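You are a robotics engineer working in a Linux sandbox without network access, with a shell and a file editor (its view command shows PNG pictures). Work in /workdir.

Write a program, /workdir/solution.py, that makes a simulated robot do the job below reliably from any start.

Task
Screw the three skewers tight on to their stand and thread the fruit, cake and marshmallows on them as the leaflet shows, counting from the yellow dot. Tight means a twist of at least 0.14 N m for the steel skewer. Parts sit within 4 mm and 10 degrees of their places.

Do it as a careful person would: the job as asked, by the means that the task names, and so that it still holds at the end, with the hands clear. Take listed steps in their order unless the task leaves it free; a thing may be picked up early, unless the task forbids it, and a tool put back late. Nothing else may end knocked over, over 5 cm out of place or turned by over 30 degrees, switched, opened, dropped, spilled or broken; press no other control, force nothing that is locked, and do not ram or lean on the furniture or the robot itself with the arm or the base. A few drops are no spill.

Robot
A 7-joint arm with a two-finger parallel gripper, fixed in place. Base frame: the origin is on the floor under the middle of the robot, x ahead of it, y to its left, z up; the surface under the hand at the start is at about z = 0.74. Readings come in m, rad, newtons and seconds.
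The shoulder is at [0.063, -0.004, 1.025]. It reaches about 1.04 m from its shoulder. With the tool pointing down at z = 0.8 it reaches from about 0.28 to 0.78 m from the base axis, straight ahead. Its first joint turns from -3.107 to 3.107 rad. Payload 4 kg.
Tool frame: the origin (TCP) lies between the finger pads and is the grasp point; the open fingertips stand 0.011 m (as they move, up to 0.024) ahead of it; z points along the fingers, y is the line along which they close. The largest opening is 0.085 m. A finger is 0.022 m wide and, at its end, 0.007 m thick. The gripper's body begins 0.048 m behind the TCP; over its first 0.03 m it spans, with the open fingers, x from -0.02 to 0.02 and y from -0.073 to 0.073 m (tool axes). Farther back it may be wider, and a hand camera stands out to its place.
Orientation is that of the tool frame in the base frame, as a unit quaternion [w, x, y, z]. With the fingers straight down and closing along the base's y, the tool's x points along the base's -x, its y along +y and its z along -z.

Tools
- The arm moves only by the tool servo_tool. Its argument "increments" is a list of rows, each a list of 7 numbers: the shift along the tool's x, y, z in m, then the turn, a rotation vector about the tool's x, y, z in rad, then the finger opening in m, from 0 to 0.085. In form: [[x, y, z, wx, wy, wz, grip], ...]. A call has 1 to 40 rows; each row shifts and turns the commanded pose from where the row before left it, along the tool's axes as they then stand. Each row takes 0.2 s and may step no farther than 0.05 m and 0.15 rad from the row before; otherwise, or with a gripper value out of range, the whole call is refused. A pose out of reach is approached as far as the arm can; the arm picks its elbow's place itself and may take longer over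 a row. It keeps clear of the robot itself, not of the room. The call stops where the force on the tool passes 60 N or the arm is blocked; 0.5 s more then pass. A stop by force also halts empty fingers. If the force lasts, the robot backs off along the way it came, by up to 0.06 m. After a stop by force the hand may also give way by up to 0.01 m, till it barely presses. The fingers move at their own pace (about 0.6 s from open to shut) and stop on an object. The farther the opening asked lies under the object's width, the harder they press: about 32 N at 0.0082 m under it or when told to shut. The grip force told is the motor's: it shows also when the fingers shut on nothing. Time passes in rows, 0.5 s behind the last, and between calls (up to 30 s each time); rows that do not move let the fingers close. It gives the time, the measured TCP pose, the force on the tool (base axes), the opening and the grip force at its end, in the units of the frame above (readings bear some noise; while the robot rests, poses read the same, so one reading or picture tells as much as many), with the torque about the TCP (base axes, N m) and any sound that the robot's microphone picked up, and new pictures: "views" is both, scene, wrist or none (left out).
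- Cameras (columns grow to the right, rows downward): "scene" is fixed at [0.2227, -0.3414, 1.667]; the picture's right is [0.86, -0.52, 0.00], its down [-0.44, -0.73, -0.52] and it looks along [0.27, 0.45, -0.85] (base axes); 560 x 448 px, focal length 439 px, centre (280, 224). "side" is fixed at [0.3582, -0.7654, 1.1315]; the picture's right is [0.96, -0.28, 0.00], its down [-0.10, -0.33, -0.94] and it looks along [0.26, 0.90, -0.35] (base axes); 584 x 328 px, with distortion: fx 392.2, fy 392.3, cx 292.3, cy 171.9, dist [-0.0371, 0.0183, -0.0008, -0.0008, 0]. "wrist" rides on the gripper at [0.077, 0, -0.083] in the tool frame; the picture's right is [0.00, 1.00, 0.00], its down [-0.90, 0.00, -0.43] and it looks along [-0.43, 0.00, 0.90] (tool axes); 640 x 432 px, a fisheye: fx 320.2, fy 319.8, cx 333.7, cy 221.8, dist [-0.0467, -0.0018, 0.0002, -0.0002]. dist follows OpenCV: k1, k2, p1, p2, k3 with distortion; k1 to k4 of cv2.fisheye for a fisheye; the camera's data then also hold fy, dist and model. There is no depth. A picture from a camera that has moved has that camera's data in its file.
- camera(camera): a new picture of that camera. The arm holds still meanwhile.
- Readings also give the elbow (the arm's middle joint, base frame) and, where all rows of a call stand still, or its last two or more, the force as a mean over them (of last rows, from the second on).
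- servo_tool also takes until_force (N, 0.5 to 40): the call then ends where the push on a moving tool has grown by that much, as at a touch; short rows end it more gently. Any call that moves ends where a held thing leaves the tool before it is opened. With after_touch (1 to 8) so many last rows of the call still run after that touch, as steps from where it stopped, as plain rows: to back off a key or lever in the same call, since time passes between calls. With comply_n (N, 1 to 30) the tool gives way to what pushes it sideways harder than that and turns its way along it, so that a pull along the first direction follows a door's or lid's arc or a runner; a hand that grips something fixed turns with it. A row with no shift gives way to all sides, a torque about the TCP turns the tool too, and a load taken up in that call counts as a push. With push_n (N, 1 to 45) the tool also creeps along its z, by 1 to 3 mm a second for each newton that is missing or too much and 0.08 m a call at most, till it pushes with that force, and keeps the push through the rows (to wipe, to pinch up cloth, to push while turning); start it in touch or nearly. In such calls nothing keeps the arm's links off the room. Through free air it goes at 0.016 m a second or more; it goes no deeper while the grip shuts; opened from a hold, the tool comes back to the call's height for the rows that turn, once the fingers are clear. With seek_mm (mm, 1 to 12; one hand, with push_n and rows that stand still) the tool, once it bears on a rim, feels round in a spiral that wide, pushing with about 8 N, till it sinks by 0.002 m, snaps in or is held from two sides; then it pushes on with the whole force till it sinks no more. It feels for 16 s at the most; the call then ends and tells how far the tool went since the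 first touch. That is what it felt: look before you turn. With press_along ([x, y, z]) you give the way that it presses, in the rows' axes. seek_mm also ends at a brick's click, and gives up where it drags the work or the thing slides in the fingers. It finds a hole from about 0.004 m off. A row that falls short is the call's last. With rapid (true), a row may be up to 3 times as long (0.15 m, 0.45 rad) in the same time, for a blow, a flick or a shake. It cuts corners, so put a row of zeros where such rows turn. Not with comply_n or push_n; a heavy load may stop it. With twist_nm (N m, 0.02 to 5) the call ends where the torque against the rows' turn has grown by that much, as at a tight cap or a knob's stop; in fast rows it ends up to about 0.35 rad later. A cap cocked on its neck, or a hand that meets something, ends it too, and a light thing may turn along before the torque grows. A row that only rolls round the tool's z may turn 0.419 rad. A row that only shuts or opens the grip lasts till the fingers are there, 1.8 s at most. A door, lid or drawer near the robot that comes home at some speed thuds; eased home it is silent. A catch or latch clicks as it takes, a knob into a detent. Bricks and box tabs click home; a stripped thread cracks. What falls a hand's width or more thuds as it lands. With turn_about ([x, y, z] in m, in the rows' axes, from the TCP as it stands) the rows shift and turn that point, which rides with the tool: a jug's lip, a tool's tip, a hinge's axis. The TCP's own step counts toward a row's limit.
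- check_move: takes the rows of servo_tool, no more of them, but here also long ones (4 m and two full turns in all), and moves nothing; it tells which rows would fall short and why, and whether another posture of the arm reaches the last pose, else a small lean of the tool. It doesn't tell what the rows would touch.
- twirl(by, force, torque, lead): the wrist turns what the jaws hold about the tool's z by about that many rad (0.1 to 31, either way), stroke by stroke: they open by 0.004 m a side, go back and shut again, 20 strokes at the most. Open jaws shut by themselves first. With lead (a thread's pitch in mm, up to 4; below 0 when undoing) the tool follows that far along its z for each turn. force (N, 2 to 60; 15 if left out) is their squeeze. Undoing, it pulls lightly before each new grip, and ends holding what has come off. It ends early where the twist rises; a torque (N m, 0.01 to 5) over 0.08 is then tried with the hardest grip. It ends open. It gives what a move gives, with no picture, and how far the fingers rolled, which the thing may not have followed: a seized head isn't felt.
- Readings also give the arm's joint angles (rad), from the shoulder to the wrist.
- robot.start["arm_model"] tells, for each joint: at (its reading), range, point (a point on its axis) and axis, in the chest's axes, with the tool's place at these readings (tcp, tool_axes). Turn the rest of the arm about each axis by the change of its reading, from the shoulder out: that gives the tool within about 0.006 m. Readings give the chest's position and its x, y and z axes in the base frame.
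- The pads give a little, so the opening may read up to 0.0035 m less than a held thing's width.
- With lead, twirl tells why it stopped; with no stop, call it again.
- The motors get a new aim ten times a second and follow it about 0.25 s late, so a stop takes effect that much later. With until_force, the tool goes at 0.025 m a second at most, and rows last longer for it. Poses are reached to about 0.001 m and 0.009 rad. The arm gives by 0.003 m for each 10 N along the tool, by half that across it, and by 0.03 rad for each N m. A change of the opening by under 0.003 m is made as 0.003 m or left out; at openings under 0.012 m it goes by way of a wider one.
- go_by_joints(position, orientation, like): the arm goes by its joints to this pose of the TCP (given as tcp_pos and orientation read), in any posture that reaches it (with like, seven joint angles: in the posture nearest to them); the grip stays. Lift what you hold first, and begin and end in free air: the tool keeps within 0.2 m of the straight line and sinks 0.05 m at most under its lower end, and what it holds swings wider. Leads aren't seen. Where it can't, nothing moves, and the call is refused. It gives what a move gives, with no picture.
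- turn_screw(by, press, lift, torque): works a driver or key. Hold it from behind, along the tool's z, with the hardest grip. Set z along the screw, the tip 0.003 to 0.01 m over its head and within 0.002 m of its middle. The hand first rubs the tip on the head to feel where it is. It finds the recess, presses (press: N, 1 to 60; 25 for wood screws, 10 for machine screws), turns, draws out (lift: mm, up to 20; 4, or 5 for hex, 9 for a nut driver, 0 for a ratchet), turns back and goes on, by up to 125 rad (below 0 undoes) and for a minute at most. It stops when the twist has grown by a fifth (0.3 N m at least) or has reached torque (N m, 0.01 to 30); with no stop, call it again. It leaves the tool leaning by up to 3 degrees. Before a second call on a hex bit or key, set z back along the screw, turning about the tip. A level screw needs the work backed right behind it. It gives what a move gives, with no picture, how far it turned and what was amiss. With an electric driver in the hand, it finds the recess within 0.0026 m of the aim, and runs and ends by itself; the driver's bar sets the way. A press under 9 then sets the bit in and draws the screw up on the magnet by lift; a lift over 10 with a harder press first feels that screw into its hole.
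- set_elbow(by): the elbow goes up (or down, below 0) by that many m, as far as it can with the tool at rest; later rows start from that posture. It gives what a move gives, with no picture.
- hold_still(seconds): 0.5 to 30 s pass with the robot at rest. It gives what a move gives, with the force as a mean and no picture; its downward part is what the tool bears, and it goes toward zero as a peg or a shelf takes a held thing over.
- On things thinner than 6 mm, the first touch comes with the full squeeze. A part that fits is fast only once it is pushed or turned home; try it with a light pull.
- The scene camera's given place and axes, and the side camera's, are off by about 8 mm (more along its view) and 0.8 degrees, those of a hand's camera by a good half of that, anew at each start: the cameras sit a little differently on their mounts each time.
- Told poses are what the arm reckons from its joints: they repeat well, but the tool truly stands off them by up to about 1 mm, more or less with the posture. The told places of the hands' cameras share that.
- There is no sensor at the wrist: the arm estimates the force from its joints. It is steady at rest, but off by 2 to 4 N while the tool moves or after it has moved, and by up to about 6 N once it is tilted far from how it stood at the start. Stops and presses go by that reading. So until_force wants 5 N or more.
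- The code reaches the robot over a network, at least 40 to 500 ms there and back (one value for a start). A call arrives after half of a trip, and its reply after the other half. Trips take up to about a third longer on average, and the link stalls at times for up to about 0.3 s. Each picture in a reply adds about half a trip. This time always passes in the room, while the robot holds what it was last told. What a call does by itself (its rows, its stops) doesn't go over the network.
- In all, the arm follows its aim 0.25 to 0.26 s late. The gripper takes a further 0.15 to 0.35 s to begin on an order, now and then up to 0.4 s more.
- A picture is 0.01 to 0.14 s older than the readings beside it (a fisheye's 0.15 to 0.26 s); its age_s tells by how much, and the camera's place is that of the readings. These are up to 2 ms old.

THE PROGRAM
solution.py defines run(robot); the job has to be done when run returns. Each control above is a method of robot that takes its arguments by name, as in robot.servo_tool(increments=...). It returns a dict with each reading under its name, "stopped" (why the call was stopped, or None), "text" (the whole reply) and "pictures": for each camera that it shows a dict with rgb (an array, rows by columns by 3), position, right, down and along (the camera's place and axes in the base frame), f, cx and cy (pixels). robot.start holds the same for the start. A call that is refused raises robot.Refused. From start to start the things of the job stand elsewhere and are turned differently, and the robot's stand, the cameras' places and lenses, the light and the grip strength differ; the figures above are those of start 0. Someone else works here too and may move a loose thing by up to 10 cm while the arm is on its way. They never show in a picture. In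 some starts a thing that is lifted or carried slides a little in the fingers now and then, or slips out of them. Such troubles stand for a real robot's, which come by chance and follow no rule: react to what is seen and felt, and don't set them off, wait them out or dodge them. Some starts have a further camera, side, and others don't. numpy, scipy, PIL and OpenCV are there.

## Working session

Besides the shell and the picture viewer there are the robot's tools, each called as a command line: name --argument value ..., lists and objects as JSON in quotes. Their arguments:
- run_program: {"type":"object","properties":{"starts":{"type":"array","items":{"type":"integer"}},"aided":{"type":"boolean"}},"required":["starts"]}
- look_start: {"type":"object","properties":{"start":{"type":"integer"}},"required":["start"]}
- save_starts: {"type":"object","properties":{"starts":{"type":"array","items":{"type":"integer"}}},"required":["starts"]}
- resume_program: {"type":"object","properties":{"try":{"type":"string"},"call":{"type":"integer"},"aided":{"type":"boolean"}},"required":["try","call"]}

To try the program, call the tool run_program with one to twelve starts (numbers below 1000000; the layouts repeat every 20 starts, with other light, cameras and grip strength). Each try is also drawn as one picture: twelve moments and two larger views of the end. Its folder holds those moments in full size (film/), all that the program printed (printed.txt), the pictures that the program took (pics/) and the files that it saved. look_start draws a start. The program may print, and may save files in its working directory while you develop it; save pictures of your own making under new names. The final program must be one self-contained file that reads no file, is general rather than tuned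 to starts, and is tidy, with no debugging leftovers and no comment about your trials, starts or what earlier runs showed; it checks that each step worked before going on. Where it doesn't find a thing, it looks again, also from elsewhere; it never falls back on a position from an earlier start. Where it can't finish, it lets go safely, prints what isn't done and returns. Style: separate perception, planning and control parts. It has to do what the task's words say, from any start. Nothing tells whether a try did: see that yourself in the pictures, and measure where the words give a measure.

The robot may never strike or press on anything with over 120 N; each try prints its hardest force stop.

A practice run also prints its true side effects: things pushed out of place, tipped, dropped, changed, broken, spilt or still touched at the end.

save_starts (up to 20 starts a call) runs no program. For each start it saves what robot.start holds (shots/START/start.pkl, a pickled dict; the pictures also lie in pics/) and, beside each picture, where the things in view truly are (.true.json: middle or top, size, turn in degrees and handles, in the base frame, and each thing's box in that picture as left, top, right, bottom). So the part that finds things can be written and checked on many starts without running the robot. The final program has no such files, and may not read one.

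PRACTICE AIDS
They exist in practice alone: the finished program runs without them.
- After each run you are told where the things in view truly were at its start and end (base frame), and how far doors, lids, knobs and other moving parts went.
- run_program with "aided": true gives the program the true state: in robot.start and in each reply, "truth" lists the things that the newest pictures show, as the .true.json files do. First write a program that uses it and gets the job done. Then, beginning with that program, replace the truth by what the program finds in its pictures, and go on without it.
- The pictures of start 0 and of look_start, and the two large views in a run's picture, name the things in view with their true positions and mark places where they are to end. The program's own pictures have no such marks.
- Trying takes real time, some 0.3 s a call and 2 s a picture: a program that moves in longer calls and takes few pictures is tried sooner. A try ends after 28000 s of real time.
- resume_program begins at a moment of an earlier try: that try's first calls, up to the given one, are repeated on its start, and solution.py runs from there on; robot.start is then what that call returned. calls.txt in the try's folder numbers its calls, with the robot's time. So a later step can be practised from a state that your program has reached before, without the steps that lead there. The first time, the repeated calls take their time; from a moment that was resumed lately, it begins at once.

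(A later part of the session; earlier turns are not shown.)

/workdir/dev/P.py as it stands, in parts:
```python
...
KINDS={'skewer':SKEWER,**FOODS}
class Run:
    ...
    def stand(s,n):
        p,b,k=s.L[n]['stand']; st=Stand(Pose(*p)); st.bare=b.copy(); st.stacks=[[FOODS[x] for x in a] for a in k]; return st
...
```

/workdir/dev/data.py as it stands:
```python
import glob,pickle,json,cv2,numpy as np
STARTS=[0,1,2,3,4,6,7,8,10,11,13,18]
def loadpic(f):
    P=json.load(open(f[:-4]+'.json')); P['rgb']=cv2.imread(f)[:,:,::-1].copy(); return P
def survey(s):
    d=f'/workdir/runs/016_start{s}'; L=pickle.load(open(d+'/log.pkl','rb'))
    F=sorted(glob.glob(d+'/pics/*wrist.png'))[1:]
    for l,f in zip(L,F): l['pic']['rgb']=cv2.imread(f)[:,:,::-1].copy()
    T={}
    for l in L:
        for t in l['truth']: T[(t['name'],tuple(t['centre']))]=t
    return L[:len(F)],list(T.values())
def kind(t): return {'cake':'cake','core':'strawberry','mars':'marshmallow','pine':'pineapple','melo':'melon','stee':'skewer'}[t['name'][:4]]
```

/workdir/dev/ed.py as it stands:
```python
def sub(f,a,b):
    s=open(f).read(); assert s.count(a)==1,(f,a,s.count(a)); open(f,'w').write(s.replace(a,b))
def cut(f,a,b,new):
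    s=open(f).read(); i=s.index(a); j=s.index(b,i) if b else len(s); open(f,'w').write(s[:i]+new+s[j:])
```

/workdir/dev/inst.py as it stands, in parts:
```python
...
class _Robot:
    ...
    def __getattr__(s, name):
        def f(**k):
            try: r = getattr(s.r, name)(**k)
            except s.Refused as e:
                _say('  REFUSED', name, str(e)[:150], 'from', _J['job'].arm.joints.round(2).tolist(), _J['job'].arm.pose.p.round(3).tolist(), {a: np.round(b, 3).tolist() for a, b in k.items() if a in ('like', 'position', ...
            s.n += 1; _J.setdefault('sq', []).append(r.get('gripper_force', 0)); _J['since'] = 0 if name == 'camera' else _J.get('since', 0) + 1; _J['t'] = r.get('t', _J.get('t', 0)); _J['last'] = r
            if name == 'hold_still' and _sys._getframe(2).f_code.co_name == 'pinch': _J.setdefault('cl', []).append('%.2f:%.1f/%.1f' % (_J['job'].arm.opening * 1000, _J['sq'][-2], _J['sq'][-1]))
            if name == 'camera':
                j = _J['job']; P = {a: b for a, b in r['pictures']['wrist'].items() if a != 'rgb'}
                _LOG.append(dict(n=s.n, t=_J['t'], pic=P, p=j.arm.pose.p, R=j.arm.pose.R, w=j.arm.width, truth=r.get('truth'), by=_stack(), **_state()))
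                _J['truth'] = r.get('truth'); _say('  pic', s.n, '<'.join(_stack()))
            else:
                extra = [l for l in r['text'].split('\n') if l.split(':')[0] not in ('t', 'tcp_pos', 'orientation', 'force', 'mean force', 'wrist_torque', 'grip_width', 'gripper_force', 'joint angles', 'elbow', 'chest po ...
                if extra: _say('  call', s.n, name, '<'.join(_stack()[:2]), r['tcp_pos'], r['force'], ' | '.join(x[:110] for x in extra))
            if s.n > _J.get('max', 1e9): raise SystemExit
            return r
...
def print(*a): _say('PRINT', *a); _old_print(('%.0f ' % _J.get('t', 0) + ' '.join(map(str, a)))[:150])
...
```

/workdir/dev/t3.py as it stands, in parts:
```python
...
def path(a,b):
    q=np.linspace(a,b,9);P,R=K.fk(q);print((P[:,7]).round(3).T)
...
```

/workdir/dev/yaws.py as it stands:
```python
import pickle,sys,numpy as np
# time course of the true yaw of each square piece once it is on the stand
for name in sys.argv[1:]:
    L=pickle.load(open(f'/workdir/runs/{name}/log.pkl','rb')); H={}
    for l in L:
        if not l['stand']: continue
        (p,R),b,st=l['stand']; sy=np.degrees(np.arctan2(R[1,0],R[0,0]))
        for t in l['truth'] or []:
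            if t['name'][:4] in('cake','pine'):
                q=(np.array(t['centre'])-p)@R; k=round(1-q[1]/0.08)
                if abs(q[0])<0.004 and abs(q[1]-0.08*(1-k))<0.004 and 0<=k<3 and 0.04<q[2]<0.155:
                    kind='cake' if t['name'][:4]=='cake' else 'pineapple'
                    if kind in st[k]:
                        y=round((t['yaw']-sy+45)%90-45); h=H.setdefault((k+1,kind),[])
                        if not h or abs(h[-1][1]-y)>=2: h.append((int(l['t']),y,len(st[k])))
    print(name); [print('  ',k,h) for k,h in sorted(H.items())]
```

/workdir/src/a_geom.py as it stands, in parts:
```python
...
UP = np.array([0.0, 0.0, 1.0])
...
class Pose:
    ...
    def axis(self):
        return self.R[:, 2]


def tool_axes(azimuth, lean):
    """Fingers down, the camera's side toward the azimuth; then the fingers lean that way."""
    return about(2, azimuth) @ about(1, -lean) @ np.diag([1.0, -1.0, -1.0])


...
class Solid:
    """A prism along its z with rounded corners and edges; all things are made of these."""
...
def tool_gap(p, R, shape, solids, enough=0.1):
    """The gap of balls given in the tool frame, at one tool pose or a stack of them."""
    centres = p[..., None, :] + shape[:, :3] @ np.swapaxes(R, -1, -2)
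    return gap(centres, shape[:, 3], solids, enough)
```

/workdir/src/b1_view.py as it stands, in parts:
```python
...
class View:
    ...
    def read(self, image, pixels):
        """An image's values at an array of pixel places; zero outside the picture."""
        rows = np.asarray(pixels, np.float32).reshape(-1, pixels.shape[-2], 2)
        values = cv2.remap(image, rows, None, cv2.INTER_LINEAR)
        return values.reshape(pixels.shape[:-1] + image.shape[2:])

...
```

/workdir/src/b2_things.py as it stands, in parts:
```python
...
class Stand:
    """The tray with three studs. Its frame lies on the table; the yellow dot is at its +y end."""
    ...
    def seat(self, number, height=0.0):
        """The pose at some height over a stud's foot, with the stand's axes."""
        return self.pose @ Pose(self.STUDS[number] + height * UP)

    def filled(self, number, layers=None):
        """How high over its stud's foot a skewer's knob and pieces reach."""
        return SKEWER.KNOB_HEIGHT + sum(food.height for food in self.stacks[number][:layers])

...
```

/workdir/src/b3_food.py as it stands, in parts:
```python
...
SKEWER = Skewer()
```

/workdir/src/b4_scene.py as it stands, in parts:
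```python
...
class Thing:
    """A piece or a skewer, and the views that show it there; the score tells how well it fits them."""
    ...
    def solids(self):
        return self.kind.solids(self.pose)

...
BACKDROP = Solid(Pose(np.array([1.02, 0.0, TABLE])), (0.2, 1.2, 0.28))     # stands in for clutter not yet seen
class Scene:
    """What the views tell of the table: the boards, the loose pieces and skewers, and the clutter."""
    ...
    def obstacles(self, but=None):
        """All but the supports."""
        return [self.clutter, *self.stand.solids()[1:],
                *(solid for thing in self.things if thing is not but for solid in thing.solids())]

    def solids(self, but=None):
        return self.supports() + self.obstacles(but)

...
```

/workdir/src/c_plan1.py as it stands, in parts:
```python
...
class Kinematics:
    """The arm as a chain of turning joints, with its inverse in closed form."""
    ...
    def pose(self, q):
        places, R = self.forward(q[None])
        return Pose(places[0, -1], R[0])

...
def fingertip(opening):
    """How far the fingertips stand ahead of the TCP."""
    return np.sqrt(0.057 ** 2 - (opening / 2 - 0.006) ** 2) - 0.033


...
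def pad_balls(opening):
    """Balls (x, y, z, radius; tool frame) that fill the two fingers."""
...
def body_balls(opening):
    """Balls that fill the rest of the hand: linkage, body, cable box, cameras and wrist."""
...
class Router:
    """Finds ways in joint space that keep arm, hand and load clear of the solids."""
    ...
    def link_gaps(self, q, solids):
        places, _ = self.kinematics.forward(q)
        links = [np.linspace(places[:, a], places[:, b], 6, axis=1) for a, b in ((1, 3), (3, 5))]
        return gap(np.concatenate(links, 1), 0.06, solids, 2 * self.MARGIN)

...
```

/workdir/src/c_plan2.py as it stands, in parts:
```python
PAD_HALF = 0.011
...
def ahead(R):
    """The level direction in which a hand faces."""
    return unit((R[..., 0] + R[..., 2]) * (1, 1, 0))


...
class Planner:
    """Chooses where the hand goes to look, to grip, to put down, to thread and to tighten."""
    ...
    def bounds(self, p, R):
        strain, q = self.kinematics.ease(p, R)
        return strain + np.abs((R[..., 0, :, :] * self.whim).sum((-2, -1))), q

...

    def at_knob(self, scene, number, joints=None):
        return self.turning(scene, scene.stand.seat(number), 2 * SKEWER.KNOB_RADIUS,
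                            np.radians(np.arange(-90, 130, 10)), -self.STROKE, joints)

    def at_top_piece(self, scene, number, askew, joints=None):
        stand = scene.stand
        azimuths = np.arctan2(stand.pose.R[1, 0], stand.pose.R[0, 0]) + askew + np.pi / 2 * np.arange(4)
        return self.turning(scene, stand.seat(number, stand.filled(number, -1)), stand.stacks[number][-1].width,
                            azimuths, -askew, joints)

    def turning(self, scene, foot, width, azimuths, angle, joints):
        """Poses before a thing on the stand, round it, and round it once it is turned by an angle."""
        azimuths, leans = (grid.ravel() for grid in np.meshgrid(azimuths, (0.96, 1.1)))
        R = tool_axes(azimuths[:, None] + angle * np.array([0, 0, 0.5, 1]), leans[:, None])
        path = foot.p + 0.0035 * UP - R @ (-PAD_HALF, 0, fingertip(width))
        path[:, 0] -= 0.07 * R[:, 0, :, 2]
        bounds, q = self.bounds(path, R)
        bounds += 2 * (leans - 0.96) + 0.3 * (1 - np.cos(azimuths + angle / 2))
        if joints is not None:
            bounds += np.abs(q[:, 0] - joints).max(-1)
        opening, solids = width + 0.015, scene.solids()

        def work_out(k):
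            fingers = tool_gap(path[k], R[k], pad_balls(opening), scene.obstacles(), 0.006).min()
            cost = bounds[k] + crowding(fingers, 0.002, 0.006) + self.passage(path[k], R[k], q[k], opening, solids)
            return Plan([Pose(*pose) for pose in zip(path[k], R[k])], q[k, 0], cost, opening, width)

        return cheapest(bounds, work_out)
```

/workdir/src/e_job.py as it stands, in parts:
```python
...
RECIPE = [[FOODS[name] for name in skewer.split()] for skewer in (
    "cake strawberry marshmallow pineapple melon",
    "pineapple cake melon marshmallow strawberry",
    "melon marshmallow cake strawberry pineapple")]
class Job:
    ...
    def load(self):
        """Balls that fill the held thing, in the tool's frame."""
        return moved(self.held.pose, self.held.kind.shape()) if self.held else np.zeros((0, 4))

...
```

run_program --starts '[21,22,23,27,28,31]' --aided true

```text
start 21: the program ran to its end; ended at 1939 s after 1168 calls; force stops 0; side effects: none; picture: runs/026_start21/film.png
truly, at the start (base frame, m): cake cube middle [0.48, 0.159, 0.753], turned 150.0 degrees; cored strawberry middle [0.468, -0.03, 0.754], turned 69.0 degrees; marshmallow middle [0.697, 0.271, 0.765], turned -100.0 degrees; pineapple chunk middle [0.471, -0.119, 0.75], turned -126.0 degrees; melon round middle [0.702, -0.07, 0.751], turned -85.0 degrees; pineapple chunk middle [0.542, -0.526, 0.75], turned -141.0 degrees; cake cube middle [0.593, 0.077, 0.765], turned 81.0 degrees; melon round middle [0.566, -0.384, 0.763], turned 71.0 degrees; marshmallow middle [0.574, 0.338, 0.753], turned -32.0 degrees; cored strawberry middle [0.64, 0.04, 0.754], turned -142.0 degrees; melon round middle [0.478, -0.349, 0.751], turned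 -64.0 degrees; marshmallow middle [0.701, 0.052, 0.753], turned 167.0 degrees; cake cube middle [0.649, 0.296, 0.753], turned -86.0 degrees; cored strawberry middle [0.5, 0.104, 0.754], turned 117.0 degrees; pineapple chunk middle [0.689, -0.369, 0.75], turned -43.0 degrees; steel skewer middle [0.489, -0.19, 0.749], turned 132.0 degrees
truly, at the end (base frame, m): cake cube middle [0.585, -0.02, 0.789], turned 91.0 degrees; cored strawberry middle [0.585, -0.02, 0.816], turned -12.0 degrees; marshmallow middle [0.584, -0.02, 0.843], turned -129.0 degrees; pineapple chunk middle [0.584, -0.02, 0.866], turned -90.0 degrees; melon round middle [0.584, -0.02, 0.887], turned -84.0 degrees; pineapple chunk middle [0.584, -0.1, 0.786], turned -91.0 degrees; cake cube middle [0.584, -0.1, 0.809], turned 92.0 degrees; melon round middle [0.584, -0.18, 0.787], turned 114.0 degrees; marshmallow middle [0.583, -0.181, 0.811], turned -87.0 degrees; cored strawberry middle [0.584, -0.101, 0.884], turned -39.0 degrees; melon round middle [0.584, -0.101, 0.833], turned -20.0 degrees; marshmallow middle [0.584, -0.099, 0.857], turned -113.0 degrees; cake cube middle [0.584, -0.181, 0.837], turned 178.0 degrees; cored strawberry middle [0.584, -0.181, 0.864], turned 112.0 degrees; pineapple chunk middle [0.583, -0.181, 0.888], turned 0.0 degrees; steel skewer middle [0.585, -0.02, 0.837], turned 126.0 degrees
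1669 thread the strawberry on skewer 2: things are no longer where they were seen
1766 thread the strawberry on skewer 2: things are no longer where they were seen
1939 All three skewers are screwed on and threaded.

start 22: the program ran to its end; ended at 1843 s after 1074 calls; force stops 0; side effects: none; picture: runs/026_start22/film.png
truly, at the start (base frame, m): cake cube middle [0.47, 0.449, 0.753], turned -27.0 degrees; cored strawberry middle [0.64, 0.659, 0.754], turned 17.0 degrees; marshmallow middle [0.664, 0.48, 0.765], turned -149.0 degrees; pineapple chunk middle [0.543, -0.145, 0.762], turned 172.0 degrees; melon round middle [0.717, 0.113, 0.751], turned 61.0 degrees; pineapple chunk middle [0.461, -0.05, 0.75], turned -25.0 degrees; cake cube middle [0.732, 0.328, 0.753], turned -85.0 degrees; melon round middle [0.671, -0.223, 0.751], turned -90.0 degrees; marshmallow middle [0.539, 0.451, 0.765], turned -92.0 degrees; cored strawberry middle [0.734, 0.277, 0.754], turned -73.0 degrees; melon round middle [0.459, 0.047, 0.751], turned 135.0 degrees; marshmallow middle [0.752, 0.572, 0.753], turned 115.0 degrees; cake cube middle [0.473, 0.237, 0.753], turned -111.0 degrees; cored strawberry middle [0.677, 0.175, 0.754], turned 29.0 degrees; pineapple chunk middle [0.764, -0.204, 0.75], turned -168.0 degrees; steel skewer middle [0.823, -0.012, 0.749], turned 43.0 degrees
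truly, at the end (base frame, m): cake cube middle [0.585, 0.28, 0.789], turned -96.0 degrees; cored strawberry middle [0.585, 0.2, 0.884], turned 7.0 degrees; marshmallow middle [0.585, 0.28, 0.843], turned -165.0 degrees; pineapple chunk middle [0.585, 0.119, 0.888], turned 180.0 degrees; melon round middle [0.586, 0.2, 0.833], turned 18.0 degrees; pineapple chunk middle [0.585, 0.278, 0.866], turned 0.0 degrees; cake cube middle [0.585, 0.119, 0.837], turned -90.0 degrees; melon round middle [0.585, 0.119, 0.787], turned -82.0 degrees; marshmallow middle [0.586, 0.12, 0.811], turned -81.0 degrees; cored strawberry middle [0.585, 0.28, 0.816], turned -119.0 degrees; melon round middle [0.585, 0.279, 0.887], turned 152.0 degrees; marshmallow middle [0.585, 0.199, 0.857], turned 55.0 degrees; cake cube middle [0.586, 0.2, 0.809], turned 177.0 degrees; cored strawberry middle [0.585, 0.12, 0.864], turned 16.0 degrees; pineapple chunk middle [0.584, 0.2, 0.786], turned -178.0 degrees; steel skewer middle [0.585, 0.12, 0.837], turned -171.0 degrees
1843 All three skewers are screwed on and threaded.

start 23: the program ran to its end; ended at 1408 s after 687 calls; force stops 0; side effects: none; picture: runs/026_start23/film.png
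truly, at the start (base frame, m): cake cube middle [0.564, 0.473, 0.765], turned 158.0 degrees; cored strawberry middle [0.693, 0.158, 0.754], turned -109.0 degrees; marshmallow middle [0.747, 0.165, 0.753], turned -10.0 degrees; pineapple chunk middle [0.712, -0.087, 0.75], turned 11.0 degrees; melon round middle [0.459, -0.017, 0.751], turned 19.0 degrees; pineapple chunk middle [0.535, -0.38, 0.75], turned 65.0 degrees; cake cube middle [0.471, 0.194, 0.753], turned 20.0 degrees; melon round middle [0.476, -0.111, 0.751], turned 73.0 degrees; marshmallow middle [0.495, 0.25, 0.753], turned -9.0 degrees; cored strawberry middle [0.674, 0.106, 0.754], turned 164.0 degrees; melon round middle [0.635, -0.457, 0.751], turned -96.0 degrees; marshmallow middle [0.51, 0.415, 0.765], turned 65.0 degrees; cake cube middle [0.73, 0.095, 0.753], turned 178.0 degrees; cored strawberry middle [0.651, 0.289, 0.754], turned 175.0 degrees; pineapple chunk middle [0.789, -0.182, 0.75], turned -51.0 degrees; steel skewer middle [0.712, -0.406, 0.749], turned 179.0 degrees
truly, at the end (base frame, m): cake cube middle [0.585, 0.131, 0.789], turned 89.0 degrees; cored strawberry middle [0.693, 0.158, 0.754], turned -109.0 degrees; marshmallow middle [0.747, 0.165, 0.753], turned -10.0 degrees; pineapple chunk middle [0.712, -0.087, 0.75], turned 11.0 degrees; melon round middle [0.459, -0.017, 0.751], turned 19.0 degrees; pineapple chunk middle [0.585, 0.05, 0.786], turned 80.0 degrees; cake cube middle [0.471, 0.194, 0.753], turned 20.0 degrees; melon round middle [0.476, -0.111, 0.751], turned 73.0 degrees; marshmallow middle [0.495, 0.25, 0.753], turned -9.0 degrees; cored strawberry middle [0.674, 0.106, 0.754], turned 164.0 degrees; melon round middle [0.635, -0.457, 0.751],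 turned -96.0 degrees; marshmallow middle [0.51, 0.415, 0.765], turned 65.0 degrees; cake cube middle [0.73, 0.095, 0.753], turned 178.0 degrees; cored strawberry middle [0.651, 0.289, 0.754], turned 175.0 degrees; pineapple chunk middle [0.789, -0.182, 0.75], turned -51.0 degrees; steel skewer middle [0.585, 0.05, 0.837], turned 150.0 degrees
1034 square the pineapple on skewer 2: no pose for the hand is both clear and within reach
1088 square the pineapple on skewer 2: no pose for the hand is both clear and within reach
1146 square the pineapple on skewer 2: no pose for the hand is both clear and within reach
1196 square the pineapple on skewer 2: no pose for the hand is both clear and within reach
1248 square the pineapple on skewer 2: no pose for the hand is both clear and within reach
1299 square the pineapple on skewer 2: no pose for the hand is both clear and within reach
1355 square the pineapple on skewer 2: no pose for the hand is both clear and within reach
1406 square the pineapple on skewer 2: no pose for the hand is both clear and within reach
1408 Not done: square the pineapple on skewer 2; thread the melon on skewer 3; thread the strawberry on skewer 1; thread the cake on skewer 2; square

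start 27: the program ran to its end; ended at 1486 s after 812 calls; force stops 0; side effects: none; picture: runs/026_start27/film.png
truly, at the start (base frame, m): cake cube middle [0.491, 0.349, 0.754], turned -68.0 degrees; cored strawberry middle [0.691, 0.15, 0.754], turned -173.0 degrees; marshmallow middle [0.753, 0.427, 0.753], turned -166.0 degrees; pineapple chunk middle [0.567, -0.294, 0.762], turned 130.0 degrees; melon round middle [0.751, -0.326, 0.751], turned -142.0 degrees; pineapple chunk middle [0.564, -0.175, 0.762], turned 3.0 degrees; cake cube middle [0.748, 0.227, 0.754], turned -106.0 degrees; melon round middle [0.761, 0.027, 0.751], turned 125.0 degrees; marshmallow middle [0.495, 0.445, 0.753], turned 103.0 degrees; cored strawberry middle [0.645, 0.467, 0.754], turned -126.0 degrees; melon round middle [0.658, -0.343, 0.751], turned -150.0 degrees; marshmallow middle [0.483, 0.279, 0.753], turned -142.0 degrees; cake cube middle [0.467, 0.19, 0.753], turned -95.0 degrees; cored strawberry middle [0.672, 0.307, 0.766], turned 41.0 degrees; pineapple chunk middle [0.526, -0.381, 0.75], turned 5.0 degrees; steel skewer middle [0.731, -0.073, 0.749], turned -127.0 degrees
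truly, at the end (base frame, m): cake cube middle [0.491, 0.349, 0.754], turned -68.0 degrees; cored strawberry middle [0.691, 0.15, 0.754], turned -173.0 degrees; marshmallow middle [0.753, 0.427, 0.753], turned -166.0 degrees; pineapple chunk middle [0.567, -0.294, 0.762], turned 130.0 degrees; melon round middle [0.584, -0.03, 0.787], turned -82.0 degrees; pineapple chunk middle [0.585, 0.05, 0.786], turned 0.0 degrees; cake cube middle [0.585, 0.05, 0.809], turned 173.0 degrees; melon round middle [0.761, 0.027, 0.751], turned 125.0 degrees; marshmallow middle [0.495, 0.445, 0.753], turned 103.0 degrees; cored strawberry middle [0.645, 0.467, 0.754], turned -126.0 degrees; melon round middle [0.658, -0.343, 0.751], turned -150.0 degrees; marshmallow middle [0.483, 0.279, 0.753], turned -142.0 degrees; cake cube middle [0.585, 0.13, 0.789], turned 179.0 degrees; cored strawberry middle [0.584, 0.13, 0.816], turned 6.0 degrees; pineapple chunk middle [0.526, -0.381, 0.75], turned 5.0 degrees; steel skewer middle [0.585, -0.03, 0.837], turned -152.0 degrees
1158 square the cake on skewer 2: no pose for the hand is both clear and within reach
1206 square the cake on skewer 2: no pose for the hand is both clear and within reach
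1255 square the cake on skewer 2: no pose for the hand is both clear and within reach
1304 square the cake on skewer 2: no pose for the hand is both clear and within reach
1350 square the cake on skewer 2: no pose for the hand is both clear and within reach
1395 square the cake on skewer 2: no pose for the hand is both clear and within reach
1441 square the cake on skewer 2: no pose for the hand is both clear and within reach
1485 square the cake on skewer 2: no pose for the hand is both clear and within reach
1486 Not done: square the cake on skewer 2; thread the marshmallow on skewer 3; thread the marshmallow on skewer 1; thread the melon on skewer 2; thre

start 28: the program ran to its end; ended at 1701 s after 1003 calls; force stops 0; side effects: none; picture: runs/026_start28/film.png
truly, at the start (base frame, m): cake cube middle [0.476, 0.136, 0.753], turned -168.0 degrees; cored strawberry middle [0.694, 0.116, 0.754], turned -124.0 degrees; marshmallow middle [0.494, 0.321, 0.753], turned 132.0 degrees; pineapple chunk middle [0.53, -0.413, 0.75], turned -22.0 degrees; melon round middle [0.482, -0.203, 0.751], turned 24.0 degrees; pineapple chunk middle [0.62, -0.16, 0.755], turned -20.0 degrees; cake cube middle [0.675, 0.423, 0.753], turned 75.0 degrees; melon round middle [0.727, 0.001, 0.751], turned -167.0 degrees; marshmallow middle [0.77, 0.36, 0.753], turned -153.0 degrees; cored strawberry middle [0.751, 0.222, 0.754], turned -20.0 degrees; melon round middle [0.703, -0.214, 0.751], turned -13.0 degrees; marshmallow middle [0.486, 0.266, 0.753], turned -153.0 degrees; cake cube middle [0.508, 0.406, 0.753], turned 115.0 degrees; cored strawberry middle [0.567, 0.211, 0.766], turned -179.0 degrees; pineapple chunk middle [0.769, -0.42, 0.75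], turned -109.0 degrees; steel skewer middle [0.44, -0.082, 0.749], turned 76.0 degrees
truly, at the end (base frame, m): cake cube middle [0.585, -0.079, 0.837], turned 90.0 degrees; cored strawberry middle [0.584, 0.001, 0.884], turned -123.0 degrees; marshmallow middle [0.584, 0.0, 0.857], turned 166.0 degrees; pineapple chunk middle [0.585, 0.081, 0.866], turned 91.0 degrees; melon round middle [0.584, 0.001, 0.833], turned 39.0 degrees; pineapple chunk middle [0.585, -0.08, 0.888], turned -176.0 degrees; cake cube middle [0.585, 0.001, 0.809], turned 88.0 degrees; melon round middle [0.584, 0.08, 0.887], turned -165.0 degrees; marshmallow middle [0.584, -0.079, 0.811], turned 160.0 degrees; cored strawberry middle [0.585, -0.079, 0.864], turned -35.0 degrees; melon round middle [0.584, -0.079, 0.787], turned 11.0 degrees; marshmallow middle [0.585, 0.08, 0.843], turned 176.0 degrees; cake cube middle [0.586, 0.08, 0.789], turned 2.0 degrees; cored strawberry middle [0.584, 0.081, 0.816], turned 128.0 degrees; pineapple chunk middle [0.584, 0.001, 0.786], turned -93.0 degrees; steel skewer middle [0.585, 0.08, 0.837], turned 149.0 degrees
1701 All three skewers are screwed on and threaded.

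start 31: the program ran to its end; ended at 1835 s after 1054 calls; force stops 0; side effects: none; picture: runs/026_start31/film.png
truly, at the start (base frame, m): cake cube middle [0.551, 0.4, 0.753], turned 74.0 degrees; cored strawberry middle [0.716, 0.066, 0.754], turned -122.0 degrees; marshmallow middle [0.475, 0.257, 0.753], turned 158.0 degrees; pineapple chunk middle [0.463, -0.315, 0.75], turned 69.0 degrees; melon round middle [0.703, -0.449, 0.751], turned 144.0 degrees; pineapple chunk middle [0.769, -0.265, 0.75], turned -131.0 degrees; cake cube middle [0.469, 0.105, 0.753], turned -93.0 degrees; melon round middle [0.741, -0.207, 0.751], turned 161.0 degrees; marshmallow middle [0.651, 0.143, 0.753], turned -179.0 degrees; cored strawberry middle [0.488, 0.366, 0.754], turned 49.0 degrees; melon round middle [0.639, -0.306, 0.755], turned -76.0 degrees; marshmallow middle [0.496, -0.04, 0.753], turned -110.0 degrees; cake cube middle [0.707, 0.392, 0.753], turned -93.0 degrees; cored strawberry middle [0.545, 0.269, 0.766], turned -84.0 degrees; pineapple chunk middle [0.674, -0.114, 0.75], turned 53.0 degrees; steel skewer middle [0.424, -0.358, 0.749], turned 90.0 degrees
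truly, at the end (base frame, m): cake cube middle [0.585, 0.001, 0.809], turned 2.0 degrees; cored strawberry middle [0.585, 0.0, 0.884], turned -74.0 degrees; marshmallow middle [0.585, -0.08, 0.811], turned 112.0 degrees; pineapple chunk middle [0.585, 0.0, 0.786], turned 87.0 degrees; melon round middle [0.586, -0.001, 0.833], turned -171.0 degrees; pineapple chunk middle [0.585, 0.08, 0.866], turned -93.0 degrees; cake cube middle [0.586, 0.08, 0.789], turned 87.0 degrees; melon round middle [0.586, -0.081, 0.787], turned -170.0 degrees; marshmallow middle [0.585, -0.001, 0.857], turned 52.0 degrees; cored strawberry middle [0.585, 0.079, 0.816], turned -8.0 degrees; melon round middle [0.585, 0.079, 0.887], turned -152.0 degrees; marshmallow middle [0.586, 0.079, 0.843], turned -97.0 degrees; cake cube middle [0.585, -0.08, 0.837], turned -90.0 degrees; cored strawberry middle [0.586, -0.081, 0.864], turned -112.0 degrees; pineapple chunk middle [0.585, -0.08, 0.888], turned 89.0 degrees; steel skewer middle [0.585, 0.08, 0.837], turned 155.0 degrees
1835 All three skewers are screwed on and threaded.
```

```bash
cd /workdir; S='s/[(\x27]//g; s/, /,/g; s/  */ /g'; awk '$1>=960 && $1<=1036' runs/026_start23/dev.txt | grep -v "  pic " | sed "$S" | cut -c1-170; echo; awk '$1>=1095 && $1<=1160' runs/026_start27/dev.txt | grep -v "  pic " | sed "$S" | cut -c1-170; python3 dev/yaws.py 026_start2{1,2,8} 026_start31 | tr -d '\n' | sed "$S"
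```

```text
 965.9 next cake 1.1,0.95,[0.5,-0.4,33.0],[0.0,-0.0,-1.4],[err,[0.0,-0.2,0.0],yaw,89.0,tilt,0)])
 965.9 STEP square the cake on skewer 1
 968.5 next cake 1.11,0.95,[0.9,-0.2,33.1],[0.0,-0.0,-1.2],[err,[0.4,-0.1,0.1],yaw,89.0,tilt,0)])
 968.5 STEP thread the pineapple on skewer 2
 968.5 plan grasp az-24 lean40 roll0 cost 3.2 op46 at [0.526,-0.377,0.768] 0.7s
 977.5 refine pineapple True [0.533,-0.38,0.75] tilt 0 [err,[-1.6,-0.4,0.3],yaw,65.0,tilt,0)] 0.1s
 977.5 plan grasp az-25 lean40 roll-0 cost 3.1 op46 at [0.526,-0.377,0.768] 0.7s
 986.1 hand pineapple d,[0.1,0.2,0.1],[1.6,-0.0,-1.4],1.02,[err,[-1.5,-0.6,0.5],yaw,65.0,tilt,0)],tilt 0) f 0.0 0.0s
 990.9 pinch 31.0 
 994.4 hand pineapple d,[0.4,0.4,0.3],[0.0,-0.2,0.5],0.8,[err,[-0.8,-0.9,1.0],yaw,65.0,tilt,0)],tilt 1) f 1.0 0.0s
 994.4 plan delivery az0 lean40 roll0 cost 2.6 op45 at [0.576,0.052,0.818] 0.1s
 1005.5 hand pineapple d,[-0.1,-0.1,-0.0],[0.4,-0.1,-0.7],0.99,[err,[-0.5,0.3,1.7],yaw,90.0,tilt,1)],tilt 0) f 1.2 0.0s
 1005.5 stand d [0.5,0.6] 0.1 0.73
 1005.5 plan delivery az-0 lean40 roll0 cost 2.5 op45 at [0.577,0.052,0.818] 0.0s
 1009.9 hand pineapple d,[0.1,-0.4,0.1],[-1.7,-0.2,1.3],0.79,[err,[-0.1,0.3,1.5],yaw,90.0,tilt,1)],tilt 1) f 0.8 0.0s
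 1013.1 hand pineapple d,[-0.4,0.3,-0.3],[0.9,-0.1,-1.2],0.9,[err,[-0.8,1.0,1.2],yaw,89.0,tilt,2)],tilt 0) f 0.6 0.0s
 1019.1 hand pineapple d,[0.5,0.9,0.4],[-5.7,-0.0,6.9],0.63,[err,[-0.7,0.2,3.1],yaw,80.0,tilt,0)],tilt 0) f 1.4 0.3s
 1029.8 next pineapple 1.14,1.0,[-0.1,-0.1,30.0],[-0.0,-0.0,-13.6],[err,[-0.3,1.7,0.0],yaw,80.0,tilt,0)])
 1029.8 STEP square the pineapple on skewer 2
 1032.4 next pineapple 1.16,1.0,[-0.1,-0.1,30.0],[-0.0,0.0,-12.7],[err,[-0.3,1.6,0.0],yaw,80.0,tilt,0)])
 1034.2 plan at_top_piece NONE 0.0s
 1034.2 PRINT square the pineapple on skewer 2: no pose for the hand is both clear and within reach

 1105.6 refine cake True [0.748,0.227,0.754] tilt 90 [err,[0.1,-0.1,-0.1],yaw,-106.0,tilt,90)] 0.1s
 1105.6 plan grasp az156 lean40 roll1 cost 4.5 op43 at [0.735,0.231,0.767] 0.5s
 1113.2 hand cake d,[0.1,-0.2,0.1],[-2.5,-0.2,3.0],0.84,[err,[-0.0,-0.4,-0.3],yaw,-106.0,tilt,90)],tilt 90) f 0.0 0.0s
 1120.0 pinch 28.0 
 1123.2 hand cake d,[0.5,-0.1,0.4],[-2.4,-0.4,2.9],1.11,[err,[-0.2,-0.0,-0.9],yaw,-107.0,tilt,90)],tilt 90) f 2.1 0.0s
 1123.2 plan delivery az4 lean50 roll1 cost 4.8 op42 at [0.571,0.049,0.825] 0.1s
 1131.5 hand cake d,[-0.2,0.4,-0.1],[-2.2,0.0,-0.7],1.09,[err,[0.3,-0.4,-0.2],yaw,180.0,tilt,179)],tilt 2) f 2.0 0.0s
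 1131.5 stand d [-0.1,0.2] -0.0 0.89
 1131.5 plan delivery az5 lean50 roll-1 cost 4.9 op42 at [0.571,0.049,0.825] 0.1s
 1133.8 hand cake d,[-0.2,0.0,-0.2],[0.0,-0.2,-0.4],1.1,[err,[0.1,0.0,-0.2],yaw,-179.0,tilt,179)],tilt 1) f 2.2 0.0s
 1136.6 hand cake d,[-0.3,0.5,-0.2],[-0.6,0.0,0.7],1.1,[err,[0.2,-1.1,0.8],yaw,-180.0,tilt,179)],tilt 0) f 0.7 0.0s
 1141.7 hand cake d,[-0.4,0.3,-0.3],[-0.2,0.2,0.3],0.8,[err,[-0.2,-0.4,1.5],yaw,180.0,tilt,179)],tilt 0) f 1.4 0.0s
 1154.5 next cake 1.1,0.95,[-0.4,-0.6,53.0],[0.0,-0.0,-4.1],[err,[-0.2,-0.6,0.0],yaw,173.0,tilt,180)])
 1154.5 STEP square the cake on skewer 2
 1156.6 next cake 1.11,0.9,[-0.3,-0.5,53.0],[0.0,-0.0,-4.6],[err,[-0.1,-0.5,0.0],yaw,173.0,tilt,180)])
 1158.0 plan at_top_piece NONE 0.0s
 1158.0 PRINT square the cake on skewer 2: no pose for the hand is both clear and within reach
026_start21 1,cake) [872,-1,1),1075,1,1)] 1,pineapple) [1461,0,4)] 2,cake) [1163,2,2)] 2,pineapple) [937,-1,1)] 3,cake) [1404,-1,3)] 3,pineapple) [1937,0,5)]026_start22 1,cake) [909,-1,1),1113,-6,1)] 1,pineapple) [1474,8,4),1509,0,4)] 2,cake) [1181,-3,2)] 2,pineapple) [970,1,1)] 3,cake) [1421,0,3)] 3,pineapple) [1842,0,5)]026_start28 1,cake) [864,2,1)] 1,pineapple) [1399,1,4)] 2,cake) [1099,-2,2)] 2,pineapple) [922,-3,1)] 3,cake) [1333,0,3)] 3,pineapple) [1699,4,5)]026_start31 1,cake) [939,-3,1)] 1,pineapple) [1500,-2,4)] 2,cake) [1204,2,2)] 2,pineapple) [1002,-3,1)] 3,cake) [1447,0,3)] 3,pineapple) [1833,-1,5)]
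```

```bash
cd /workdir && sed -i "s/_sys._getframe(2).f_code.co_name == 'pinch'/_sys._getframe(3).f_code.co_name == 'pinch'/" dev/inst.py; cat > dev/drift.py <<'E'
import pickle,sys,numpy as np
# every change >=3 deg of a square piece near the rod: between which pictures
for name in sys.argv[1:]:
    L=pickle.load(open(f'/workdir/runs/{name}/log.pkl','rb')); H={}
    for l in L:
        if not l['stand']: continue
        (p,R),b,st=l['stand']; sy=np.degrees(np.arctan2(R[1,0],R[0,0]))
        for t in l['truth'] or []:
            if t['name'][:4] in('cake','pine'):
                q=(np.array(t['centre'])-p)@R; k=round(1-q[1]/0.08)
                if abs(q[0])<0.004 and abs(q[1]-0.08*(1-k))<0.004 and 0<=k<3 and 0.04<q[2]<0.21:
                    y=round((t['yaw']-sy+45)%90-45); key=(k+1,t['name'][:4]); now=(int(l['t']),l['by'][0],y,int(q[2]*1000),l['errand'])
                    if key in H and abs(H[key][2]-y)>=3: print(name,key,H[key],'->',now)
                    H[key]=now
E
python3 dev/drift.py 026_start2{1,2,3,7,8} 026_start31 025_start{4,6,10,20} 019_start{5,9} | sed "s/[(')]//g"; S='s/[(\x27]//g; s/, /,/g; s/  */ /g'; awk '$1>=1085 && $1<=1125' runs/026_start22/dev.txt | sed "$S" | cut -c1-150
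```

```text
026_start21 1, cake 842, lower, 2, 179, cake, 0 -> 848, lower, -1, 75, cake, 0
026_start22 1, cake 1108, lower, -1, 48, strawberry, 0 -> 1113, lower, -6, 48, strawberry, 0
026_start22 2, cake 1165, lower, 0, 179, cake, 1 -> 1170, lower, -4, 94, cake, 1
026_start22 1, pine 1458, lower, 0, 176, pineapple, 0 -> 1461, lower, 7, 125, pineapple, 0
026_start22 1, pine 1485, take_hold, 8, 125, None -> 1509, inspect, 0, 125, None
026_start23 2, pine 1013, lower, -1, 177, pineapple, 1 -> 1019, lower, -10, 86, pineapple, 1
026_start27 2, cake 1141, lower, 0, 99, cake, 1 -> 1154, inspect, -7, 68, cake, 1
026_start28 2, pine 910, lower, 0, 88, pineapple, 1 -> 919, inspect, -3, 46, pineapple, 1
026_start28 3, pine 1672, see_held, 1, 196, pineapple, 2 -> 1675, lower, 4, 148, pineapple, 2
026_start31 1, cake 923, lower, 1, 80, cake, 0 -> 937, inspect, -3, 48, cake, 0
025_start4 2, pine 1180, take_hold, -1, 46, None -> 1212, inspect, 11, 46, None
025_start4 2, cake 1737, take_hold, 3, 69, None -> 1766, inspect, -4, 69, None
025_start4 2, cake 2195, lower, -4, 69, melon, 1 -> 2200, lower, -7, 69, melon, 1
025_start4 3, cake 2448, lower, 3, 179, cake, 2 -> 2453, lower, -1, 125, cake, 2
025_start10 1, cake 1611, see_held, 1, 198, cake, 0 -> 1615, lower, 4, 178, cake, 0
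019_start5 2, cake 1400, see_held, -1, 198, cake, 1 -> 1404, see_held, 2, 179, cake, 1
019_start5 1, pine 1801, see_held, -1, 180, pineapple, 0 -> 1815, has_arrived, 2, 126, pineapple, 0
019_start5 3, pine 2139, see_held, 1, 182, pineapple, 2 -> 2153, has_arrived, -2, 148, pineapple, 2
019_start9 1, pine 1856, see_held, 0, 182, pineapple, 0 -> 1874, has_arrived, 6, 126, pineapple, 0
 1089.2 pinch 30.6 
 1092.7 pic 548 see_held<pick<fetch<thread
 1092.7 hand strawberry d,[0.6,1.1,0.4],[-0.9,0.4,0.6],1.04,[err,[0.9,-1.2,0.1],yaw,-72.0,tilt,0)],tilt 0) f 0.7 0.0s
 1092.7 plan delivery az1 lean30 roll-0 cost 0.7 op43 at [0.579,0.279,0.832] 0.0s
 1102.9 pic 553 see_held<line_up<thread
 1102.9 hand strawberry d,[0.3,0.2,0.2],[-1.0,0.5,0.8],0.96,[err,[0.9,-2.1,-0.2],yaw,-115.0,tilt,1)],tilt 1) f 0.3 0.0s
 1102.9 stand d [-0.1,-0.2] -0.1 0.73
 1102.9 plan delivery az3 lean29 roll-1 cost 0.7 op43 at [0.579,0.279,0.832] 0.0s
 1105.7 pic 556 see_held<line_up<thread
 1105.7 hand strawberry d,[0.4,-0.5,0.4],[-0.6,0.2,0.3],1.01,[err,[1.5,-1.4,0.2],yaw,-115.0,tilt,2)],tilt 0) f 0.6 0.0s
 1108.5 pic 559 lower<thread
 1108.5 hand strawberry d,[-0.1,0.6,-0.1],[0.3,-0.1,-0.3],0.99,[err,[1.2,-1.8,-0.2],yaw,-114.0,tilt,2)],tilt 0) f 0.9 0.0s
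 1113.4 pic 562 lower<thread
 1113.4 hand strawberry d,[-0.2,0.8,6.0],[-1.2,-2.8,-0.5],0.43,[err,[4.2,-2.1,26.7],yaw,-119.0,tilt,0)],tilt 3) f 0.1 0.2s
 1120.1 pic 568 inspect<has_arrived<release<thread
 1120.1 next strawberry 0.97,1.0,[0.7,0.1,60.1],[-0.0,-0.0,-0.8],[err,[1.7,-2.1,0.1],yaw,-119.0,tilt,0)])
 1120.1 STEP thread the cake on skewer 2
 1120.1 plan grasp az70 lean50 roll0 cost 1.1 op43 at [0.471,0.227,0.767] 0.4s
```

```bash
cd /workdir && ls shots/3; cat > dev/t43.py <<'E'
exec(open('/workdir/dev/P.py').read())
start=pickle.load(open('/workdir/shots/3/start.pkl','rb')); K=Kinematics(start); PL=Planner(Router(K))
def scene_of(r,n):
    l=r.L[n]; sc=Scene.__new__(Scene); sc.stand=r.stand(n); sc.level=0.74; sc.boards=[Solid(Pose(*b[0]),b[1],0.01) for b in l['boards']]
    sc.things=[Thing(KINDS[k],Pose(*p)) for k,p in l['things']]; sc.clutter=BACKDROP; return sc
if __name__=='__main__' and len(sys.argv)<2:
  for name,num,askew in (('026_start23',1,-0.22),('026_start27',1,-0.08)):
    r=Run(name); n=[n for n,l in r.L.items() if 'square_up' in l['by']][-1]; sc=scene_of(r,n); st=sc.stand
    foot=st.seat(num,st.filled(num,-1)); width=st.stacks[num][-1].width; print(name,foot.p.round(3))
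    for az in (0,90,-90,180):
        row=[]
        for lean in (25,35,45,55,63,70,80):
            R=tool_axes(np.radians(az)+askew-askew*np.array([0,0,.5,1]),np.radians(lean)); path=foot.p+0.0035*UP-R@(-PAD_HALF,0,fingertip(width)); path[0]-=0.07*R[0,:,2]
            b,q=PL.bounds(path[None],R[None]); op=width+0.015
            f=tool_gap(path,R,pad_balls(op),sc.obstacles(),0.006).min(); body=tool_gap(path,R,body_balls(op),sc.solids(),0.03).min(); link=PL.router.link_gaps(q[0],sc.solids()).min()
            row.append('%d: s%.1f f%.0f b%.0f l%.0f'%(lean,b[0],f*1e3,body*1e3,link*1e3))
        print('  az',az,' | '.join(row))
E
python3 dev/t43.py
```

```text
pics
start.pkl
026_start23 [0.584 0.05  0.776]
  az 0 25: s0.5 f6 b2 l60 | 35: s0.3 f6 b1 l60 | 45: s3.4 f6 b6 l60 | 55: sinf f6 b15 l60 | 63: sinf f6 b15 l60 | 70: sinf f6 b16 l60 | 80: sinf f6 b15 l48
  az 90 25: s0.7 f6 b-18 l60 | 35: s0.9 f6 b-42 l60 | 45: s0.9 f5 b-23 l60 | 55: s0.8 f3 b-18 l60 | 63: s0.8 f3 b-17 l60 | 70: s0.7 f3 b-12 l60 | 80: s0.7 f3 b-9 l36
  az -90 25: s0.8 f6 b-18 l60 | 35: s1.0 f6 b-42 l60 | 45: s1.2 f5 b-23 l60 | 55: s2.5 f3 b-18 l60 | 63: s11.9 f3 b-17 l60 | 70: sinf f2 b-12 l60 | 80: sinf f-8 b-18 l36
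  az 180 25: s4.5 f6 b2 l57 | 35: sinf f6 b1 l7 | 45: sinf f6 b-56 l-35 | 55: sinf f6 b-95 l-35 | 63: sinf f6 b-121 l-33 | 70: sinf f6 b-157 l-34 | 80: sinf f6 b-214 l-52
026_start27 [0.585 0.05  0.796]
  az 0 25: s0.2 f6 b2 l60 | 35: s0.3 f6 b16 l60 | 45: s5.7 f6 b21 l60 | 55: sinf f6 b21 l60 | 63: sinf f6 b23 l60 | 70: sinf f6 b24 l60 | 80: sinf f6 b27 l60
  az 90 25: s0.7 f6 b-8 l60 | 35: s0.8 f6 b-28 l60 | 45: s1.0 f6 b-23 l60 | 55: s0.9 f6 b-12 l60 | 63: s0.8 f6 b-13 l60 | 70: s0.8 f6 b-10 l60 | 80: s0.7 f6 b-9 l36
  az -90 25: s0.8 f6 b-8 l60 | 35: s0.9 f6 b-28 l60 | 45: s1.0 f6 b-23 l60 | 55: s1.1 f6 b-12 l60 | 63: s1.7 f6 b-13 l60 | 70: s4.2 f1 b-12 l60 | 80: sinf f-0 b-18 l55
  az 180 25: s7.9 f6 b2 l60 | 35: sinf f6 b14 l19 | 45: sinf f6 b-41 l-26 | 55: sinf f6 b-85 l-34 | 63: sinf f6 b-122 l-34 | 70: sinf f6 b-140 l-31 | 80: sinf f6 b-205 l-39
```

```bash
cd /workdir && cat > /tmp/e5.py <<'E'
exec(open('/workdir/dev/ed.py').read())
f='src/c_plan2.py'
cut(f,'    def at_knob(','        bounds, q = self.bounds(path, R)\n        bounds += 2 * (leans','''    def at_knob(self, scene, number, joints=None):
        holds = itertools.product(np.radians(np.arange(-90, 130, 10)), (0.96, 1.1), [0.0])
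        return self.turning(scene, scene.stand.seat(number), 2 * SKEWER.KNOB_RADIUS, holds, -self.STROKE, joints)

    def at_top_piece(self, scene, number, askew, joints=None):
        stand = scene.stand
        azimuths = np.arctan2(stand.pose.R[1, 0], stand.pose.R[0, 0]) + askew + np.pi / 2 * np.arange(4)
        holds = itertools.product(azimuths, np.radians(np.arange(20, 70, 2.5)), (0.0, 0.003, 0.006))
        return self.turning(scene, stand.seat(number, stand.filled(number, -1)), stand.stacks[number][-1].width,
                            holds, -askew, joints)

    def turning(self, scene, foot, width, holds, angle, joints):
        """Poses before a thing on the stand, round it, and round it once it is turned by an angle.

        Each hold is an azimuth, a lean, and how far the pads' low corners stay short of the thing's axis.
        """
        azimuths, leans, shorts = np.array(list(holds)).T
        R = tool_axes(azimuths[:, None] + angle * np.array([0, 0, 0.5, 1]), leans[:, None])
        path = foot.p + 0.0035 * UP - R @ (-PAD_HALF, 0, fingertip(width)) - shorts[:, None, None] * ahead(R)
        path[:, 0] -= 0.07 * R[:, 0, :, 2]
''')
sub(f,"bounds += 2 * (leans - 0.96) + 0.3","bounds += 2 * np.abs(leans - 0.96) + 100 * shorts + 0.3")
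E
python3 /tmp/e5.py; cat > dev/t44.py <<'E'
import sys; sys.argv.append('x'); exec(open('/workdir/dev/t43.py').read())
import time
def mk(y,k,layers):
    sc=Scene.__new__(Scene); st=sc.stand=Stand(Pose(np.array([0.585,y,0.74]))); sc.level=0.74; sc.boards=[]; sc.things=[]; sc.clutter=BACKDROP
    st.bare[:]=False; st.stacks=[list(RECIPE[j][:layers+(j<=k)]) for j in range(3)]; return sc
for y in (-0.2,-0.1,-0.05,0,0.05,0.1,0.15,0.2):
    row=[]
    for k in range(3):
        for layer,f in enumerate(RECIPE[k]):
            if f.square:
                sc=mk(y,k,layer); cs=[]
                for a in (-0.7,-0.25,0.1,0.25,0.7):
                    p=PL.at_top_piece(sc,k,a); cs.append('--' if p is None else '%.0f'%p.cost)
                row.append('S%d.%d '%(k+1,layer)+','.join(cs))
    print(y,' | '.join(row))
E
time python3 dev/t44.py
```

```text
-0.2 S1.0 3,1,1,1,2 | S1.3 2,1,1,1,1 | S2.0 --,3,0,0,-- | S2.1 --,1,0,0,-- | S3.2 3,0,0,0,2 | S3.4 2,0,0,1,1
-0.1 S1.0 5,2,1,1,2 | S1.3 2,1,1,1,1 | S2.0 --,4,4,2,-- | S2.1 --,1,1,1,-- | S3.2 2,1,0,0,2 | S3.4 2,1,0,0,1
-0.05 S1.0 4,2,1,1,2 | S1.3 2,1,1,1,1 | S2.0 --,4,4,4,-- | S2.1 --,1,1,1,-- | S3.2 2,1,1,1,2 | S3.4 1,1,1,1,1
0 S1.0 3,3,1,1,2 | S1.3 2,1,1,1,1 | S2.0 --,4,4,4,-- | S2.1 --,1,1,1,-- | S3.2 2,1,1,1,2 | S3.4 1,1,1,1,2
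0.05 S1.0 2,1,1,1,2 | S1.3 2,1,1,1,1 | S2.0 --,4,4,4,-- | S2.1 --,1,1,1,-- | S3.2 2,1,1,1,3 | S3.4 1,1,1,1,2
0.1 S1.0 2,0,2,1,2 | S1.3 1,0,1,1,2 | S2.0 --,2,4,4,-- | S2.1 --,1,1,1,-- | S3.2 2,1,1,1,3 | S3.4 1,1,1,1,2
0.15 S1.0 2,0,1,3,4 | S1.3 1,0,0,0,2 | S2.0 --,0,3,4,-- | S2.1 --,1,1,1,-- | S3.2 2,1,1,1,3 | S3.4 1,1,1,1,2
0.2 S1.0 2,0,0,1,4 | S1.3 1,1,0,0,2 | S2.0 --,0,2,3,-- | S2.1 --,0,1,1,-- | S3.2 2,1,1,1,2 | S3.4 1,1,1,1,2
real	0m27.564s
user	0m27.307s
sys	0m0.250s
```

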